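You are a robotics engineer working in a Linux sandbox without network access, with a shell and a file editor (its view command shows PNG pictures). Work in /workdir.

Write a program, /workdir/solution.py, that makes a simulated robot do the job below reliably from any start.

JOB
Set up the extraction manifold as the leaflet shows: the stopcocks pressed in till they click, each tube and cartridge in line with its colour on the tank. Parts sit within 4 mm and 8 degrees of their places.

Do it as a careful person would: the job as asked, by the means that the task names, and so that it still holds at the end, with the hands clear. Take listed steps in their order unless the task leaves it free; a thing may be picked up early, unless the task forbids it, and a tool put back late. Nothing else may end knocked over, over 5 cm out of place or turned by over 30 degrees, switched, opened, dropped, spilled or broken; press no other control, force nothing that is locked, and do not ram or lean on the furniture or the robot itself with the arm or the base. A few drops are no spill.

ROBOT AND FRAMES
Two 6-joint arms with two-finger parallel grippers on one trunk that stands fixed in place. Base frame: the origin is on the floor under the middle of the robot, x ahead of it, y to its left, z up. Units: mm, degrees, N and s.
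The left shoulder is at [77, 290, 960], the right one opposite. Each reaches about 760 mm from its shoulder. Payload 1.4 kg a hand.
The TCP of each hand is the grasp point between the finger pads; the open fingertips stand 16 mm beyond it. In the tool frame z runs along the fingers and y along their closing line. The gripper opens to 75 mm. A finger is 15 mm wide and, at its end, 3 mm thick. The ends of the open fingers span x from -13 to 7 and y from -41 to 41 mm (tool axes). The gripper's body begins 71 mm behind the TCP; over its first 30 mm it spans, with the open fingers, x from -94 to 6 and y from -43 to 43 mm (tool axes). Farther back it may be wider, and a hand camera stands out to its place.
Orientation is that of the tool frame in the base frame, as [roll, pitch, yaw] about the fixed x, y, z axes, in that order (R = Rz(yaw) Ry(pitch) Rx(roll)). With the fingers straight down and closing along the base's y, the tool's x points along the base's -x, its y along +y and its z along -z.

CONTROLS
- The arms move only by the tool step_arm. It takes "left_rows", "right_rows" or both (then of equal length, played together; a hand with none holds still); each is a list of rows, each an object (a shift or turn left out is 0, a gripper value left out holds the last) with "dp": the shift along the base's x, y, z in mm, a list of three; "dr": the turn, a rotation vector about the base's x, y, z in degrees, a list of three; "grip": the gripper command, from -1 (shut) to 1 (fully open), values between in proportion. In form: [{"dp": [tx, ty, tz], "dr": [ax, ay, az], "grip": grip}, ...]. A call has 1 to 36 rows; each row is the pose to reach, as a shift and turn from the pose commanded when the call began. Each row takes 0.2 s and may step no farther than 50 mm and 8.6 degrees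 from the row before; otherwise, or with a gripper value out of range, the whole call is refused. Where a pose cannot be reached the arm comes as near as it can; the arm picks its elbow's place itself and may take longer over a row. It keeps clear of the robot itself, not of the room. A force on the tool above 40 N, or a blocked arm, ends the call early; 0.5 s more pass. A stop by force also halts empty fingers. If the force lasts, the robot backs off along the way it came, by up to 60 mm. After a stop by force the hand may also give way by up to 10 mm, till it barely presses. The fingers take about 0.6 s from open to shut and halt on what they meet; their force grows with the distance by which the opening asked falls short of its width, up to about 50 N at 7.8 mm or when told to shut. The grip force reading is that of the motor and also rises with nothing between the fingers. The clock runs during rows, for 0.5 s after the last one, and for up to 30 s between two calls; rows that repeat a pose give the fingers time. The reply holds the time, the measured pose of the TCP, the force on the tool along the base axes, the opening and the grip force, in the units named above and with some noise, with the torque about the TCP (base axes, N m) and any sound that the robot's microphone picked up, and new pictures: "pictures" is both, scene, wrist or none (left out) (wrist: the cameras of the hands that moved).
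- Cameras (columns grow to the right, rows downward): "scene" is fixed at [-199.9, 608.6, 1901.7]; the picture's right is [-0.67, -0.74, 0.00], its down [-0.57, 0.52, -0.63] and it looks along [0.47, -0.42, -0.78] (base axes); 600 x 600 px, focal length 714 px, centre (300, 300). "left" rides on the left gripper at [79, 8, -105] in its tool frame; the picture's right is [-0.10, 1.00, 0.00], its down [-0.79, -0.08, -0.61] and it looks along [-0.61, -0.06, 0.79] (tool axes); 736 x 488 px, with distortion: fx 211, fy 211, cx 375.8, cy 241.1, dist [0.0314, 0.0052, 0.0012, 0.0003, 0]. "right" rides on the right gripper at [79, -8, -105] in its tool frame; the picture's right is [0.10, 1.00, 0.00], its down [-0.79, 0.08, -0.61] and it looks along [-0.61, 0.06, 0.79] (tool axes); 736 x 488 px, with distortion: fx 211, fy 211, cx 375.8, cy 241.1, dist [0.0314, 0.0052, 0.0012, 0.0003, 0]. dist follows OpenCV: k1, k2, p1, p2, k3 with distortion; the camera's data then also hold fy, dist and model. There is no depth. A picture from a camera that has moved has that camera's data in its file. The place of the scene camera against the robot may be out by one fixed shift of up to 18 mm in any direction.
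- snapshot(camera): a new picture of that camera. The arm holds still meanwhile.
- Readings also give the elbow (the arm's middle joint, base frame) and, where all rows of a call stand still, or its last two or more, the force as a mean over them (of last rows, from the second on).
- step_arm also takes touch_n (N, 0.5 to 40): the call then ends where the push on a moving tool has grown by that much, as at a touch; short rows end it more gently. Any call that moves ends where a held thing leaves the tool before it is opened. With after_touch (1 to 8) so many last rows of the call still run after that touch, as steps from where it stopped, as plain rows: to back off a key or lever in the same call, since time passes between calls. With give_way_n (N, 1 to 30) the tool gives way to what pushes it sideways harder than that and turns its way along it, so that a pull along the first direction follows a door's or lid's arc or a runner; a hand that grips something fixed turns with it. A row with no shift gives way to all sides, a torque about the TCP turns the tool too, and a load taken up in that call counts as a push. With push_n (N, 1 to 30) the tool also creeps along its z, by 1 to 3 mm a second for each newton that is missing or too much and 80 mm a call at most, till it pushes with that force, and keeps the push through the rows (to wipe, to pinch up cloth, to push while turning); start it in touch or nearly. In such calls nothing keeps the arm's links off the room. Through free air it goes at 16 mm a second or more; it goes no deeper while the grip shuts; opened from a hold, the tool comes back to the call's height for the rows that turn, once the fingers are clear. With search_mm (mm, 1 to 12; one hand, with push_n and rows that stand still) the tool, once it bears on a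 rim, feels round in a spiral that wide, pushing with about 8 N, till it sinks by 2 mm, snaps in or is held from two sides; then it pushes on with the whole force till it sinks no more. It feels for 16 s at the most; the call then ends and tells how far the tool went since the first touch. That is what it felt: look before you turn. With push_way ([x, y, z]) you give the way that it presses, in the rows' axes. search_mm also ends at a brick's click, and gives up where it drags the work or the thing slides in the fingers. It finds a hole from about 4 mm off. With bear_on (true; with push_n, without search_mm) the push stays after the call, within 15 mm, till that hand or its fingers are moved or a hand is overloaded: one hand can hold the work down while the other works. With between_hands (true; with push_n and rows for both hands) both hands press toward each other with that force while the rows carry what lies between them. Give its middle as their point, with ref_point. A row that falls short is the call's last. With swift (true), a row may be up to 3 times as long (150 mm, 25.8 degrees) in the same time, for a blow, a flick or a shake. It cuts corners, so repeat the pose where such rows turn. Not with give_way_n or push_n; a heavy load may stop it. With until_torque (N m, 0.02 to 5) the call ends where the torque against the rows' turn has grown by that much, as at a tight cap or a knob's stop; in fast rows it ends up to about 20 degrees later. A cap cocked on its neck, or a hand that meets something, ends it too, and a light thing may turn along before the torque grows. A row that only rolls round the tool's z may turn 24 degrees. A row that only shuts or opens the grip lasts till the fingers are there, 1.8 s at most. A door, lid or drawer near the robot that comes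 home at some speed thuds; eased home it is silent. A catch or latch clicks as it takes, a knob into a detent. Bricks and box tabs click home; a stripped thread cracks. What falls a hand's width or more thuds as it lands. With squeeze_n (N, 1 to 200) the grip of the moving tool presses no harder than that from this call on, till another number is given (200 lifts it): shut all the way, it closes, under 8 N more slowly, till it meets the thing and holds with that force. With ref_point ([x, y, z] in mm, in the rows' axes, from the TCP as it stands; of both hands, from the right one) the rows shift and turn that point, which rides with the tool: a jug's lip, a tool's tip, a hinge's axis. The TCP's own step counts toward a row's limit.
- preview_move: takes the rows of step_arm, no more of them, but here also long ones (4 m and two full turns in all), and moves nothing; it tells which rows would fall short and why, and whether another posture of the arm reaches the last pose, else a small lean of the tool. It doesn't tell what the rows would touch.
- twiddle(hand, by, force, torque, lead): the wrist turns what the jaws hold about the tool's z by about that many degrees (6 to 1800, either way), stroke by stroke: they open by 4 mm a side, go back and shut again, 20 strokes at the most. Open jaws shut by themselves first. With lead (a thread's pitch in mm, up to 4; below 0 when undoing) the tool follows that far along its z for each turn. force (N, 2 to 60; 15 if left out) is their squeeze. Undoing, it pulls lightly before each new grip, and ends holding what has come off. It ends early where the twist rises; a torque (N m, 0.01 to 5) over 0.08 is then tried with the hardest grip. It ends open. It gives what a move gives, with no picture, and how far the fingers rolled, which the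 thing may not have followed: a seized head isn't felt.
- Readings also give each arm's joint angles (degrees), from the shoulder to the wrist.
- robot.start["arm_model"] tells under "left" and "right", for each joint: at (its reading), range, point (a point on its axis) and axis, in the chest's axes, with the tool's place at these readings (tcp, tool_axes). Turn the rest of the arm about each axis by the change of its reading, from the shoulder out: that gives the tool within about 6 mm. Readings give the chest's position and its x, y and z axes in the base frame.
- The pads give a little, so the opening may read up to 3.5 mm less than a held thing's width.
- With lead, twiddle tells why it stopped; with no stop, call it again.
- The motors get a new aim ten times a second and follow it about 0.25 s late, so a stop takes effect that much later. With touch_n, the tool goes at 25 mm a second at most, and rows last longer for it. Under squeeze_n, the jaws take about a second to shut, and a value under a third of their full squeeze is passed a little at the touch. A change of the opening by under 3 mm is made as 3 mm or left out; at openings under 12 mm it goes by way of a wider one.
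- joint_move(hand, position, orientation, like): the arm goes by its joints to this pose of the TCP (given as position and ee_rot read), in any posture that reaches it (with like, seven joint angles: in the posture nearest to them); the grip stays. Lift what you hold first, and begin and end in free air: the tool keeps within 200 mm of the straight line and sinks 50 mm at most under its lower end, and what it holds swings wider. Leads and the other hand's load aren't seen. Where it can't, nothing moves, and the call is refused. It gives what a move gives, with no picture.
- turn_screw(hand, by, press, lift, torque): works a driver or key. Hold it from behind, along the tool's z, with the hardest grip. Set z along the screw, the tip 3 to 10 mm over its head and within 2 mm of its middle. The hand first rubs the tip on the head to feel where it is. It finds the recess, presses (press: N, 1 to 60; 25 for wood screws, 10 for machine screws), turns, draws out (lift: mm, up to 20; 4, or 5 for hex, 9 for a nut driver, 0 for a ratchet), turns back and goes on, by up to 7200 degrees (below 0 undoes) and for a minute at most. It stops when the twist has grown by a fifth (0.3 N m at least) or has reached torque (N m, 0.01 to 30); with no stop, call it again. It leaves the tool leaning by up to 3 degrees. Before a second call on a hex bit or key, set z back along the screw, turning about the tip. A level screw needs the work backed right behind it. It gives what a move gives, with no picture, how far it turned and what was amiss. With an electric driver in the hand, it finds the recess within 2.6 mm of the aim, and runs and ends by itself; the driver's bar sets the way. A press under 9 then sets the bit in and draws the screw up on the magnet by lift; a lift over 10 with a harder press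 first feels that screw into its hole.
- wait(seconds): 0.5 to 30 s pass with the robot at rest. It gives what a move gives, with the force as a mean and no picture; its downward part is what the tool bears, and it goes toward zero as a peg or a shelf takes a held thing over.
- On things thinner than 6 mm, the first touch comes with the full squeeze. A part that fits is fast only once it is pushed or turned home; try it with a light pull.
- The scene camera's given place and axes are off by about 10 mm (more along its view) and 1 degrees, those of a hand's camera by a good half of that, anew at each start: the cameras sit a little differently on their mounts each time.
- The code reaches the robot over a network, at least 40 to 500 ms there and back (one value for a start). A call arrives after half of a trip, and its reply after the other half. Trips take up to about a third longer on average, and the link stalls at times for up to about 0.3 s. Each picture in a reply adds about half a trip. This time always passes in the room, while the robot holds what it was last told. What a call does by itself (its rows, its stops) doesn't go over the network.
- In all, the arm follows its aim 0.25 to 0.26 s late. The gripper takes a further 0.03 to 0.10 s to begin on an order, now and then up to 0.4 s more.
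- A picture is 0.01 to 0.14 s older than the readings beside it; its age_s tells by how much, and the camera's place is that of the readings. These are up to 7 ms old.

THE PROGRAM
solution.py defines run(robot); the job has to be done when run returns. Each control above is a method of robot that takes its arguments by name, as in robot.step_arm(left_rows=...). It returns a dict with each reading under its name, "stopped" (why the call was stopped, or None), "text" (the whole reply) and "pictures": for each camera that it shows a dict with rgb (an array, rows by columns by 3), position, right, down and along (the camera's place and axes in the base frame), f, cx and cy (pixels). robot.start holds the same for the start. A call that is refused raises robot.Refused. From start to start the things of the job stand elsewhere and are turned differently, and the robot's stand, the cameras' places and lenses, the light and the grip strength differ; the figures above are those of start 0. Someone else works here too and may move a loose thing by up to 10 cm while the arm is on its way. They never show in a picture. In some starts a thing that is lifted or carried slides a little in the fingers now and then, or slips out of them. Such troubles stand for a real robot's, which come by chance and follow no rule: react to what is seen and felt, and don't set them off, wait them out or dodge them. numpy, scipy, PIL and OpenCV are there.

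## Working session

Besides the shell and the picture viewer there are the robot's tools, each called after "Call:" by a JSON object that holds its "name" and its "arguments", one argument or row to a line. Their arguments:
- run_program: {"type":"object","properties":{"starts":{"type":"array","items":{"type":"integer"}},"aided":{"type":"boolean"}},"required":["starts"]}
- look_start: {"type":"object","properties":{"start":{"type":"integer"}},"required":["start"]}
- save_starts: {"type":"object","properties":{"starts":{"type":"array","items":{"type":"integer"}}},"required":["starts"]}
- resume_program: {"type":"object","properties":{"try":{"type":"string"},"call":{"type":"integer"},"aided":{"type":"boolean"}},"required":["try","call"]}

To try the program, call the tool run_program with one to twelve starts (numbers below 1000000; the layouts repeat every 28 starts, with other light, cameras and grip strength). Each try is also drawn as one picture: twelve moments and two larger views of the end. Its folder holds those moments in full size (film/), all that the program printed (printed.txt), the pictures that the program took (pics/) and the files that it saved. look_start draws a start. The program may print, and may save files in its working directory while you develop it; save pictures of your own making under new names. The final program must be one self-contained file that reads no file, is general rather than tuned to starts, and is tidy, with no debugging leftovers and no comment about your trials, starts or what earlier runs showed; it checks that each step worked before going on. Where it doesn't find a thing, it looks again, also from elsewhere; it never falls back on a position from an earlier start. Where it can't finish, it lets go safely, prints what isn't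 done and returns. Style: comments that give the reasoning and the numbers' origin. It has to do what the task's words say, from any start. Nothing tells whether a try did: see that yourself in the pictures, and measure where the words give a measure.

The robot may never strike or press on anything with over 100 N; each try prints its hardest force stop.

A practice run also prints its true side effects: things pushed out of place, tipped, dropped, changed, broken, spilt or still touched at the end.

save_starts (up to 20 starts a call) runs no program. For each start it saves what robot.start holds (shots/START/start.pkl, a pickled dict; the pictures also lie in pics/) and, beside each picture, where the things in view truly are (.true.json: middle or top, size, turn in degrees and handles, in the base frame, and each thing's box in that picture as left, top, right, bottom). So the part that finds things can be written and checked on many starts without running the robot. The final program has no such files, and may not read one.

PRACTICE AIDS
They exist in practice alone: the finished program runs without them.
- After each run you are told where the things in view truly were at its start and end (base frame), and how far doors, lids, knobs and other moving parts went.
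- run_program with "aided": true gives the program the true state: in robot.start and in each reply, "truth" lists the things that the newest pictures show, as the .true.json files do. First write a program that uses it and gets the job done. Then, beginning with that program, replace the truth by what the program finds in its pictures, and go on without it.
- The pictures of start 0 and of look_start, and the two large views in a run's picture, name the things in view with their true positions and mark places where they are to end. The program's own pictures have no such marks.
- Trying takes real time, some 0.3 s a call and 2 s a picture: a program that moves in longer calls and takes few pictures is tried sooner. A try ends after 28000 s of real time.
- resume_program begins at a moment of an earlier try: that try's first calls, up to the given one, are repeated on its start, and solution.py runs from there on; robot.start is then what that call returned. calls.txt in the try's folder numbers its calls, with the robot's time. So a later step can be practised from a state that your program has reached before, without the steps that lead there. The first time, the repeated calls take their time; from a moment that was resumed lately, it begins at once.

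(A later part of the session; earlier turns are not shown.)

```bash
cd /workdir; ls; wc -l src/*.py; cat src/a_head.py src/b_shape.py
```

```text
__pycache__
dev
mk.sh
pics
runs
shots
solution.py
src
start0
tmp
   78 src/a_head.py
  233 src/b_shape.py
  150 src/c_things.py
  524 src/d_world.py
  174 src/e_hand.py
  536 src/f_job.py
 1695 total
import cv2
import numpy as np
from scipy.linalg import block_diag
from scipy.ndimage import grey_dilation
from scipy.spatial import ConvexHull
from scipy.spatial.transform import Rotation

X, Y, Z = np.eye(3)
norm = np.linalg.norm


class Setback(Exception):
    """A step has gone wrong. Looking again and trying anew may mend it."""


# ---------------------------------------------------------------- poses

def pose(position=(0, 0, 0), degrees=(0, 0, 0)):
    """The matrix of a position and a rotation vector, or a stack of them."""
    shape = np.shape(degrees)
    T = np.zeros(np.broadcast_shapes(np.shape(position), shape)[:-1] + (4, 4))
    T[..., :3, :3] = Rotation.from_rotvec(np.radians(degrees).reshape(-1, 3)).as_matrix().reshape(shape + (3,))
    T[..., :3, 3], T[..., 3, 3] = position, 1
    return T


def frame(position, axes):
    """The pose whose axes are the given columns, squared up."""
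    return pose(position, Rotation.from_matrix(axes).as_rotvec(degrees=True))


def turn_of(T):
    return Rotation.from_matrix(T[..., :3, :3]).as_rotvec(degrees=True)


def inverse(T):
    return np.linalg.inv(T)


def apply(T, points):
    return np.asarray(points, float) @ np.swapaxes(T[..., :3, :3], -1, -2) + (T[:3, 3] if T.ndim == 2 else T[:, None, :3, 3])


def difference(T, start):
    """The shift and the turn, both in the base's axes, that lead from start to T."""
    return np.concatenate([T[..., :3, 3] - start[..., :3, 3], turn_of(T @ inverse(start))], -1)


def moved(T, step):
    """T after a shift and a turn about its own origin, both in the base's axes; or after each of many."""
    step = np.asarray(step, float)
    return pose(T[..., :3, 3] + step[..., :3], step[..., 3:]) @ pose(-T[..., :3, 3]) @ T


def raised(T, height):
    return pose(np.multiply.outer(height, Z)) @ T


def heading_of(v):
    return np.degrees(np.arctan2(v[..., 1], v[..., 0]))


def unit(v):
    return v / (norm(v, axis=-1, keepdims=True) + 1e-12)


def twists(position, axes):
    """What a mm along each axis and a degree about each do: columns of (speed at the origin, spin)."""
    (x, y, z), columns = position, np.zeros((6, 6))
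    columns[:3, :3], columns[3:, 3:] = axes[:3, :3], np.radians(axes[:3, :3])
    columns[:3, 3:] = [[0, -z, y], [z, 0, -x], [-y, x, 0]] @ columns[3:, 3:]
    return columns


def grid(*axes):
    return np.stack(np.meshgrid(*axes, indexing="ij"), -1).reshape(-1, len(axes))


# ---------------------------------------------------------------- shapes

# How the inside of an edge compares with what lies beyond it in a picture.
LIGHT, DARK, VIVID, ANY = range(4)
# What a spot on a thing looks like. COLOURED is any of the first three.
BLUE, GREEN, YELLOW, RED, COLOURED, WHITE, BLACK = range(7)
COLOUR_NAMES = ["blue", "green", "yellow"]


class Shape:
    """A thing as edges to measure, marks to find it by, and convex solids that hide and obstruct."""

    def __init__(self, spacing=4.1):
        self.spacing = spacing
        self.edges = np.zeros((0, 16))   # place, tangent, outward, seen face, hidden face, tone
        self.flanks = np.zeros((0, 5))   # point of an upright cylinder's axis, radius, tone
        self.marks = []                  # place, look, and 1 if the place has that look or -1 if it lacks it
        self.solids = []                 # hull, planes, whether opaque

    def mark(self, xs, ys, z, look, sign=1):
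        self.marks += [(np.array([x, y, z], float), look, sign) for x in xs for y in ys]

    def edge(self, place, tangent, outward, seen, hidden, tone):
        columns = [np.broadcast_to(v, place.shape) for v in (place, tangent, outward, seen, hidden)]
        self.edges = np.vstack([self.edges, np.column_stack(columns + [np.full(len(place), tone)])])

    def solid(self, corners, opaque=True):
        hull = ConvexHull(np.array(corners, float))
        self.solids.append((hull, np.unique(hull.equations.round(6), axis=0), opaque))

    def line(self, a, b, outward, seen, hidden, tone, trim=1.5):
        a, b = np.array(a, float), np.array(b, float)
        length = norm(b - a)
        if length > 2 * trim:
            along = np.linspace(trim, length - trim, int(length / self.spacing) + 2)
            self.edge(a + np.outer(along, unit(b - a)), unit(b - a), outward, seen, hidden, tone)

    def spokes(self, radius, axes=(X, Y)):
        angles = np.linspace(0, 2 * np.pi, max(12, int(7 * radius / self.spacing)), endpoint=False)
        return np.outer(np.cos(angles), axes[0]) + np.outer(np.sin(angles), axes[1])

    def box(self, x, y, z, tone=None, trim=6.0, opaque=True, foot=True):
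        """Of a box only the outline counts: the edges between a seen and a hidden face, short of round corners.

        Without foot, the lower edges are left out: what stands on a surface meets it in its own shadow."""
        spans = np.array([x, y, z], float)
        self.solid(grid(*spans), opaque)
        for k in range(3 if tone is not None else 0):
            i, j = (k + 1) % 3, (k + 2) % 3
            for high_i, high_j in np.ndindex(2, 2):
                ends = np.zeros((2, 3))
                ends[:, k], ends[:, i], ends[:, j] = spans[k], spans[i, high_i], spans[j, high_j]
                one, other = np.eye(3)[i] * (2 * high_i - 1), np.eye(3)[j] * (2 * high_j - 1)
                if trim < 2 or k < 2 and (foot or ends[0, 2] == z[1]):
                    self.line(*ends, one + other, one, other, tone, trim)
                    self.line(*ends, one + other, other, one, tone, trim)

    def cylinder(self, z, radius, tone=None, rims="", x=0, y=0, opaque=True):
        """An upright cylinder. Rims: t, b the outline of its top and bottom; n the top's near arc."""
        axis, out = np.array([x, y, 0.0]), self.spokes(radius)
        self.solid([axis + h * Z + radius * spoke for spoke in self.spokes(0) for h in z], opaque)
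        if tone is None:
            return
        low, high = (axis + h * Z + radius * out for h in z)
        along = np.cross(Z, out)
        if "t" in rims:
            self.edge(high, along, out + Z, Z, out, tone)
        if "n" in rims:
            self.edge(high, along, Z, out, -out, tone)
        if "b" in rims:
            self.edge(low, along, -Z, out, -out, tone)
        heights = np.linspace(z[0] + 1.5, z[1] - 1.5, int((z[1] - z[0]) / self.spacing * 1.5) + 1)
        self.flanks = np.vstack([self.flanks, [(x, y, h, radius, tone) for h in heights]])

    def disc(self, centre, radius, tone, axes=(X, Y)):
        out, face = self.spokes(radius, axes), np.cross(*axes)
        self.edge(np.array(centre) + radius * out, np.cross(face, out), out, face, -face, tone)

    def outline(self, eye):
        """The edge points that face the eye, as rows of place, tangent, outward direction and tone."""
        sight = unit(eye - self.edges[:, :3])
        seen, hidden = self.edges[:, 9:12], self.edges[:, 12:15]
        # A flat figure that is seen at under 12 degrees is too thin to tell its two sides apart.
        facing = ((seen * sight).sum(1) > -0.2 * (seen * hidden).sum(1)) & ((hidden * sight).sum(1) < 0)
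        rows = [self.edges[facing][:, np.r_[:9, 15]]]
        axis, radius, tone = np.split(self.flanks, [3, 4], axis=1)
        level = (eye - axis) * (1, 1, 0)
        near = np.minimum(radius / (norm(level, axis=1, keepdims=True) + 1e-9), 0.99)
        for sign in (1, -1):
            side = near * unit(level) + sign * np.sqrt(1 - near ** 2) * np.cross(Z, unit(level))
            rows.append(np.hstack([axis + radius * side, np.broadcast_to(Z, side.shape), side, tone]))
        return np.vstack(rows)

    def hides(self, eye, points, margins):
        """Which points lie behind a solid, seen from the eye, with the solids grown by each point's margin."""
        hidden = np.zeros(len(points), bool)
        rays = (points - eye).T
        for _, planes, opaque in self.solids:
            if opaque:
                rate = planes[:, :3] @ rays + 1e-9
                cross = (margins - (planes[:, :3] @ eye + planes[:, 3])[:, None]) / rate
                hidden |= np.where(rate < 0, cross, 0).max(0) < np.where(rate > 0, cross, 1).min(0).clip(max=1)
        return hidden

    def corners(self):
        return np.vstack([hull.points for hull, _, _ in self.solids])

    def skin(self, spacing):
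        """Points all over the solids, about that far apart."""
        points = []
        for hull, _, _ in self.solids:
            for corners in hull.points[hull.simplices]:
                n = int(norm(corners - np.roll(corners, 1, 0), axis=1).max() / spacing) + 1
                points += [np.array([i, j, n - i - j]) / n @ corners for i in range(n + 1) for j in range(n + 1 - i)]
        points = np.array(points)
        return points[np.unique((points / spacing * (1.3, 4, 1.3)).round(), axis=0, return_index=True)[1]]

    def patches(self, count, random):
        """That many equal patches of its outside: their places, their normals, and which solid each is on."""
        hulls = [hull for hull, _, _ in self.solids]
        corners = np.vstack([hull.points[hull.simplices] for hull in hulls])
        normals = np.vstack([hull.equations[:, :3] for hull in hulls])
        owners = np.repeat(np.arange(len(hulls)), [len(hull.simplices) for hull in hulls])
        areas = norm(np.cross(corners[:, 1] - corners[:, 0], corners[:, 2] - corners[:, 0]), axis=1).cumsum()
        faces = np.searchsorted(areas, (np.arange(count) + 0.5) / count * areas[-1])
        places = np.einsum("nk,nki->ni", random.dirichlet(np.ones(3), count), corners[faces])
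        outside = self.distance(places + 0.05 * normals[faces], 1) > 0
        return places[outside], normals[faces][outside], owners[faces][outside]

    def distance(self, points, enough):
        """How far each point is outside the solids, or at least `enough`."""
        nearest = np.full(len(points), float(enough))
        for hull, planes, _ in self.solids:
            near = ((points > hull.min_bound - enough) & (points < hull.max_bound + enough)).all(1)
            to_faces = (points[near] @ planes[:, :3].T + planes[:, 3]).max(1)
            nearest[near] = np.minimum(nearest[near], to_faces)
        return nearest


def clearance(poses, points, obstacles, enough):
    """For each pose of a body, how near these points of it come to the table or an obstacle; `enough` at the most."""
    places = apply(poses, points).reshape(-1, 3)
    nearest = np.minimum(places[:, 2] - TABLE, enough)
    for shape, T in obstacles:
        corners = apply(T, shape.corners())
        near = ((places > corners.min(0) - enough) & (places < corners.max(0) + enough)).all(1)
        nearest[near] = np.minimum(nearest[near], shape.distance(apply(inverse(T), places[near]), enough))
    return nearest.reshape(len(poses), len(points)).min(1)


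# ---------------------------------------------------------------- pictures

class Picture:
    GREY = np.array([125, 130, 131], np.float32)    # the table's colour in a picture in which white has no cast

    def __init__(self, data):
        self.rgb = np.array(data["rgb"], np.float32)
        self.size = np.array(self.rgb.shape[1::-1])
        self.focus = np.array([data["f"], data.get("fy", data["f"])])
        self.middle = np.array([data["cx"], data["cy"]])
        self.distortion = data.get("dist", np.zeros(5))
        self.looks = None

    def pixels(self, points):
        """Pixels of points in the camera's frame, by OpenCV's lens model."""
        depth = np.maximum(points[..., 2], 1.0)
        x, y = points[..., 0] / depth, points[..., 1] / depth
        k1, k2, p1, p2, k3 = self.distortion
        r = x * x + y * y
        gain = 1 + r * (k1 + r * (k2 + r * k3))
        bent = np.stack([x * gain + 2 * p1 * x * y + p2 * (r + 2 * x * x),
                         y * gain + 2 * p2 * x * y + p1 * (r + 2 * y * y)], -1)
        return np.clip(bent * self.focus + self.middle, -1e4, 1e4)

    def shows(self, pixels, margin=6):
        return ((pixels > margin) & (pixels < self.size - 1 - margin)).all(-1)

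    def sample(self, pixels):
        """Colours at an array of rows by columns of pixels."""
        return cv2.remap(self.rgb, pixels.astype(np.float32), None, cv2.INTER_CUBIC, borderMode=cv2.BORDER_REPLICATE)

    def classify(self, grey):
        """Evens out exposure and cast by the table's grey, and notes how much each pixel has each look, from 0 to 1."""
        self.rgb *= self.GREY / grey
        red, green, blue = np.moveaxis(self.rgb / self.GREY, 2, 0)
        high, low = np.maximum(np.maximum(red, green), blue), np.minimum(np.minimum(red, green), blue)
        leads = [blue - np.maximum(red, green), green - np.maximum(red, blue),
                 np.minimum(red, green) - blue - 1.2 * np.abs(red - green) + 0.3 * np.maximum(red - green, 0),
                 red - 1.3 * np.maximum(green, blue)]
        hues = [np.clip((lead / (high + 0.15) - 0.1) / 0.12, 0, 1) for lead in leads]
        # White parts are about twice as bright as the table, the black ones half as bright.
        self.looks = np.array(hues + [np.maximum.reduce(hues[:3]), np.clip((low - 1.25) / 0.3, 0, 1),
                                      np.clip((0.8 - high) / 0.2, 0, 1)], np.float32)

    def trace(self, pixels, normals, tones, reach):
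        """Walks along each normal in half pixels. Returns the steps and, at each, the picture's slope, the contrast
        of an edge of the wanted tone (0 for none), and whether the inside is the lighter side."""
        steps = np.arange(-reach - 3, reach + 3.1, 0.5)
        line = pixels[:, None] + steps[:, None] * normals[:, None]
        beside = normals[:, None, ::-1] * (1, -1)
        profile = sum(self.sample(line + k * beside) for k in (-1, 0, 1)) / 3
        slope = norm(profile[:, 4:-2] - profile[:, 2:-4], axis=2)
        inside, outside = profile[:, :-6], profile[:, 6:]
        lighter = inside.mean(2) - outside.mean(2)
        # Saturation, damped in the dark. Burnt-out white would take on a tint from the evening out.
        richer = np.subtract(*(250 * np.ptp(side.clip(max=220), axis=2) / (side.max(2) + 80) for side in (inside, outside)))
        contrast = np.choose(tones[:, None], [lighter, -lighter, np.where(richer > 17, richer, 0), np.abs(lighter)])
        peak = np.zeros(slope.shape, bool)
        peak[:, 1:-1] = (slope[:, 1:-1] > slope[:, :-2]) & (slope[:, 1:-1] >= slope[:, 2:])
        # A step of 10 grey levels stands clear of the grain; one of 60 is as good as any.
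        return steps[3:-3], slope, peak * (contrast > 10) * np.minimum(contrast, 60), np.sign(lighter)

    def find_edges(self, pixels, normals, tones, spread):
        """For each expected edge point: how far along its normal the picture has it (NaN for nowhere), and
        whether it is lighter inside. Spread is how far off the expectation may be, in pixels."""
        steps, slope, contrast, lighter = self.trace(pixels, normals, tones, min(2.5 * spread.max(), 40))
        score = contrast * np.exp(-0.5 * (steps / spread[:, None]) ** 2)
        rows, best = np.arange(len(pixels)), np.clip(score.argmax(1), 1, len(steps) - 2)
        before, at, after = (slope[rows, best + k] for k in (-1, 0, 1))
        offset = steps[best] + 0.25 * (before - after) / np.minimum(before - 2 * at + after, -1e-6)
        found = (score[rows, best] > 0) & (np.abs(steps[best]) < 2.5 * spread)
        return np.where(found, offset, np.nan), lighter[rows, best]

    def support(self, pixels, normals, tones, shifts):
        """For each row of shifts along the normals, how well the edge points would then lie on the picture's edges.

        An edge counts for more where it is the only one far and wide, as the borders of a coloured band are."""
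        steps, _, contrast, _ = self.trace(pixels, normals, tones, 40)
        near = grey_dilation(np.minimum(contrast / 40, 1), structure=-(np.arange(-5, 6)[None] / 5) ** 2)
        evidence = np.log1p(near / (0.1 + near.mean(1, keepdims=True)))
        columns = np.clip(2 * (shifts - steps[0]) + 0.5, 0, len(steps) - 1).astype(int)
        return evidence[np.arange(len(pixels)), columns].sum(1)
```

```bash
cd /workdir; cat src/c_things.py
```

```text
# ---------------------------------------------------------------- the things of the job
# All sizes were measured on the parts. Each thing's origin is under its middle; as the robot sees it, its x points
# to the right and its y away. Only the make of the things is known here; where they are is found in the pictures.

TABLE = 740.0                               # the bench's nominal height; the arms' bases are measured against it
PORTS = np.array([-94, -64, -34, 34, 64, 94.0])   # labels, rack holes and lid ports, along x
SLOTS = np.arange(-100, 101, 40.0)          # the places on the two boards
MAT = 8.0                                   # a board's thickness
LABEL_Y, LABEL_Z = -42.5, 62.7
TANK_FLOOR, TANK_RIM = 8.0, 125.0
RACK_FLOOR, RACK_TOP = 6.2, 62.0
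LID_SEAT, LID_UNDERSIDE, PORT_TOP = 97.0, 29.5, 46.6
COCK_ROW, COCK_FOOT, COCK_TIP, COCK_TOP = -65.0, 4.0, 8.0, 32.0
CARTRIDGE_TIP = 8.0


def tank_shape():
    """Glass gives no sure edges, so the tank is measured by its six labels and its gauge."""
    shape = Shape()
    for x in PORTS:
        corners = np.array([x, LABEL_Y, LABEL_Z]) + np.array([(-1, 0, -1), (1, 0, -1), (1, 0, 1), (-1, 0, 1)]) * (11.4, 0, 10.45)
        for k, outward in enumerate((-Z, X, Z, -X)):
            shape.line(corners[k], corners[(k + 1) % 4], outward, -Y, Y, VIVID, 3)
        shape.box((x - 11.4, x + 11.4), (LABEL_Y, -41.5), (40, 73.1))
    shape.disc((0, -67.9, 27), 18.3, LIGHT, (X, Z))
    shape.solid([(0, y, 27) + 20 * spoke for spoke in shape.spokes(0, (X, Z)) for y in (-67.9, -42)])
    shape.box((118, 141), (-6, 6), (46, 58))
    for side in (-1, 1):
        shape.box((-118, 118), sorted((36 * side, 42 * side)), (0, TANK_RIM), opaque=False)
        shape.box(sorted((112 * side, 118 * side)), (-42, 42), (0, TANK_RIM), opaque=False)
    shape.mark(PORTS, [LABEL_Y], LABEL_Z, COLOURED)
    shape.mark([-124, 0, 124], [LABEL_Y], LABEL_Z, COLOURED, -1)
    shape.mark([-64, 64], [LABEL_Y], LABEL_Z + 24, COLOURED, -1)
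    shape.mark([0], [-55], 47, BLACK)
    return shape


def rack_shape():
    shape = Shape()
    shape.box((-107.9, 107.9), (-21, 21), (RACK_TOP - 3, RACK_TOP), LIGHT, 7)
    shape.box((-107.9, 107.9), (-21, 21), (22, 26))
    shape.box((-108.1, 108.1), (-30.1, 30.1), (1.4, 6.4), LIGHT, 7)
    shape.cylinder((RACK_TOP, 108.5), 6.9, ANY, "tb")
    for x in PORTS:
        shape.disc((x, 0, RACK_TOP), 8.65, DARK)
    shape.mark([-100, -79, -49, -20, 20, 49, 79, 100], [-15, 15], RACK_TOP, WHITE)
    shape.mark([-100, -60, -20, 20, 60, 100], [31], RACK_TOP, WHITE, -1)
    shape.mark([-122, 122], [0, 15], RACK_TOP, WHITE, -1)
    shape.mark([0], [0], 85, WHITE, -1)
    return shape


def lid_shape():
    shape = Shape()
    shape.box((-133.3, 133.3), (-45.4, 45.4), (LID_UNDERSIDE, 38), LIGHT, 4)
    shape.cylinder((38, 63.5), 11.9, DARK, "tb")
    for x in PORTS:
        shape.cylinder((38, PORT_TOP), 6, DARK, "tb", x)
        shape.disc((x, 0, PORT_TOP), 2.6, DARK)
    for x, y in grid((-126, 126), (-30, 30)):
        shape.cylinder((0, LID_UNDERSIDE), 3, x=x, y=y)
    shape.mark([-124, -62, 0, 62, 124], [-37, 37], 38, WHITE)
    shape.mark([-124, -62, 0, 62, 124], [-60, 54], 38, WHITE, -1)
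    shape.mark([-146, 146], [-30, 30], 38, WHITE, -1)
    shape.mark([-6, 0, 6], [0], 55, WHITE, -1)
    return shape


def tube_board_shape():
    shape = Shape(6.1)
    shape.box((-138.9, 138.9), (-179.3, 28.8), (0, MAT), VIVID, foot=False)
    shape.box((-120.3, 120.3), (-17.3, 17.3), (MAT, MAT + 39.9), LIGHT, foot=False)
    shape.mark([-114, -40, 40, 114], [-11], MAT + 40, WHITE)
    shape.mark([-120, -80, -40, 0, 40, 80, 120], [0], MAT + 80, COLOURED, -1)
    return shape


def cartridge_board_shape():
    shape = Shape(6.1)
    shape.box((-123.9, 123.9), (-84.7, 153.3), (0, MAT), VIVID, foot=False)
    shape.box((-118.2, 118.2), (-16, 16), (MAT, MAT + 36.1), LIGHT, foot=False)
    shape.box((-116, 116), (COCK_ROW - 11, COCK_ROW + 11), (MAT, MAT + 12.6), LIGHT, foot=False)
    shape.mark([-112, -40, 40, 112], [-10], MAT + 36, WHITE)
    shape.mark([-112, -40, 40, 112], [COCK_ROW], MAT + 12.6, WHITE)
    shape.mark([-120, -80, -40, 0, 40, 80, 120], [0], MAT + 55, COLOURED, -1)
    return shape


def tube_shape():
    shape = Shape()
    shape.cylinder((64.3, 96.5), 8.1, VIVID, "nb")
    shape.cylinder((0, 100), 8)
    shape.mark([0], [0], 76, COLOURED)
    return shape


def stopcock_shape():
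    shape = Shape(3.1)
    shape.box((-1.4, 1.4), (-13.8, -8.1), (9.9, 22.9), VIVID, 1)
    shape.cylinder((COCK_TIP, COCK_TOP), 6.2, LIGHT, "t")
    shape.cylinder((0, COCK_TIP), 2.1, ANY)
    shape.disc((0, 0, COCK_TOP), 2.45, DARK)
    shape.mark([0], [-11], 17, RED)
    return shape


def cartridge_shape():
    shape = Shape()
    shape.cylinder((39.2, 69.5), 7.9, VIVID, "nb")
    shape.cylinder((73, 75), 9.8)
    shape.disc((0, 0, 75), 9.8, LIGHT)
    shape.cylinder((CARTRIDGE_TIP, 24), 7.7, ANY)
    shape.cylinder((24, 39.2), 7.7)
    shape.cylinder((0, CARTRIDGE_TIP), 2.1, ANY)
    shape.mark([0], [0], 49, COLOURED)
    return shape


# The outline of a finger as its own camera sees it, from the outer side round the tip to the pad's far edge,
# in tool axes with y counted outward from the pad.
FINGER_OUTLINE = np.array([(7, 19.6, -45.1), (6.9, 13.4, -30.1), (6.3, 6.75, -12.5), (6.45, 3.5, 5.1), (5.85, 2.05, 15.4),
                           (4.6, -0.1, 15.5), (-5.3, -0.75, 13.4), (-27.1, 0, -11.4), (-49.15, 1.5, -36.8)])
FINGERTIP = np.array([(6.5, 0, 16), (-8, 0, 16), (6.5, 0, 11), (-11, 0, 11)])     # the corners of its last 5 mm
OPEN = 75.0


def finger_shape(width):
    shape = Shape()
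    sections = [[(x, y, z) for x in (6.5, far) for y in (0, thickness)]
                for z, far, thickness in ((16, -8, 3), (5, -14, 3.6), (-12, -28, 6.8), (-62, -75, 26))]
    for side in (1, -1):
        for upper, lower in zip(sections, sections[1:]):
            shape.solid((np.array(upper + lower) + width / 2 * Y) * (1, side, 1))
        outline = (FINGER_OUTLINE + width / 2 * Y) * (1, side, 1)
        # The outline was measured on the open hand and holds for that alone.
        for a, b, outward in zip(outline, outline[1:], [Y] * 4 + [Z, Z - 2 * Y, -Y, -Y] if width > OPEN - 1 else []):
            shape.line(a, b, outward * (1, side, 1), X, -X, DARK, 1)
    return shape


def gripper_shape():
    """The gripper behind its fingers: the body, the wrist, and the camera on its stick."""
    shape = Shape()
    shape.box((-94, 10), (-50, 50), (-90, -60))
    shape.cylinder((-210, -90), 32, x=-44)
    shape.box((66, 102), (-24, 24), (-140, -103), opaque=False)
    shape.box((-15, 66), (-12, 12), (-160, -122), opaque=False)
    return shape
```

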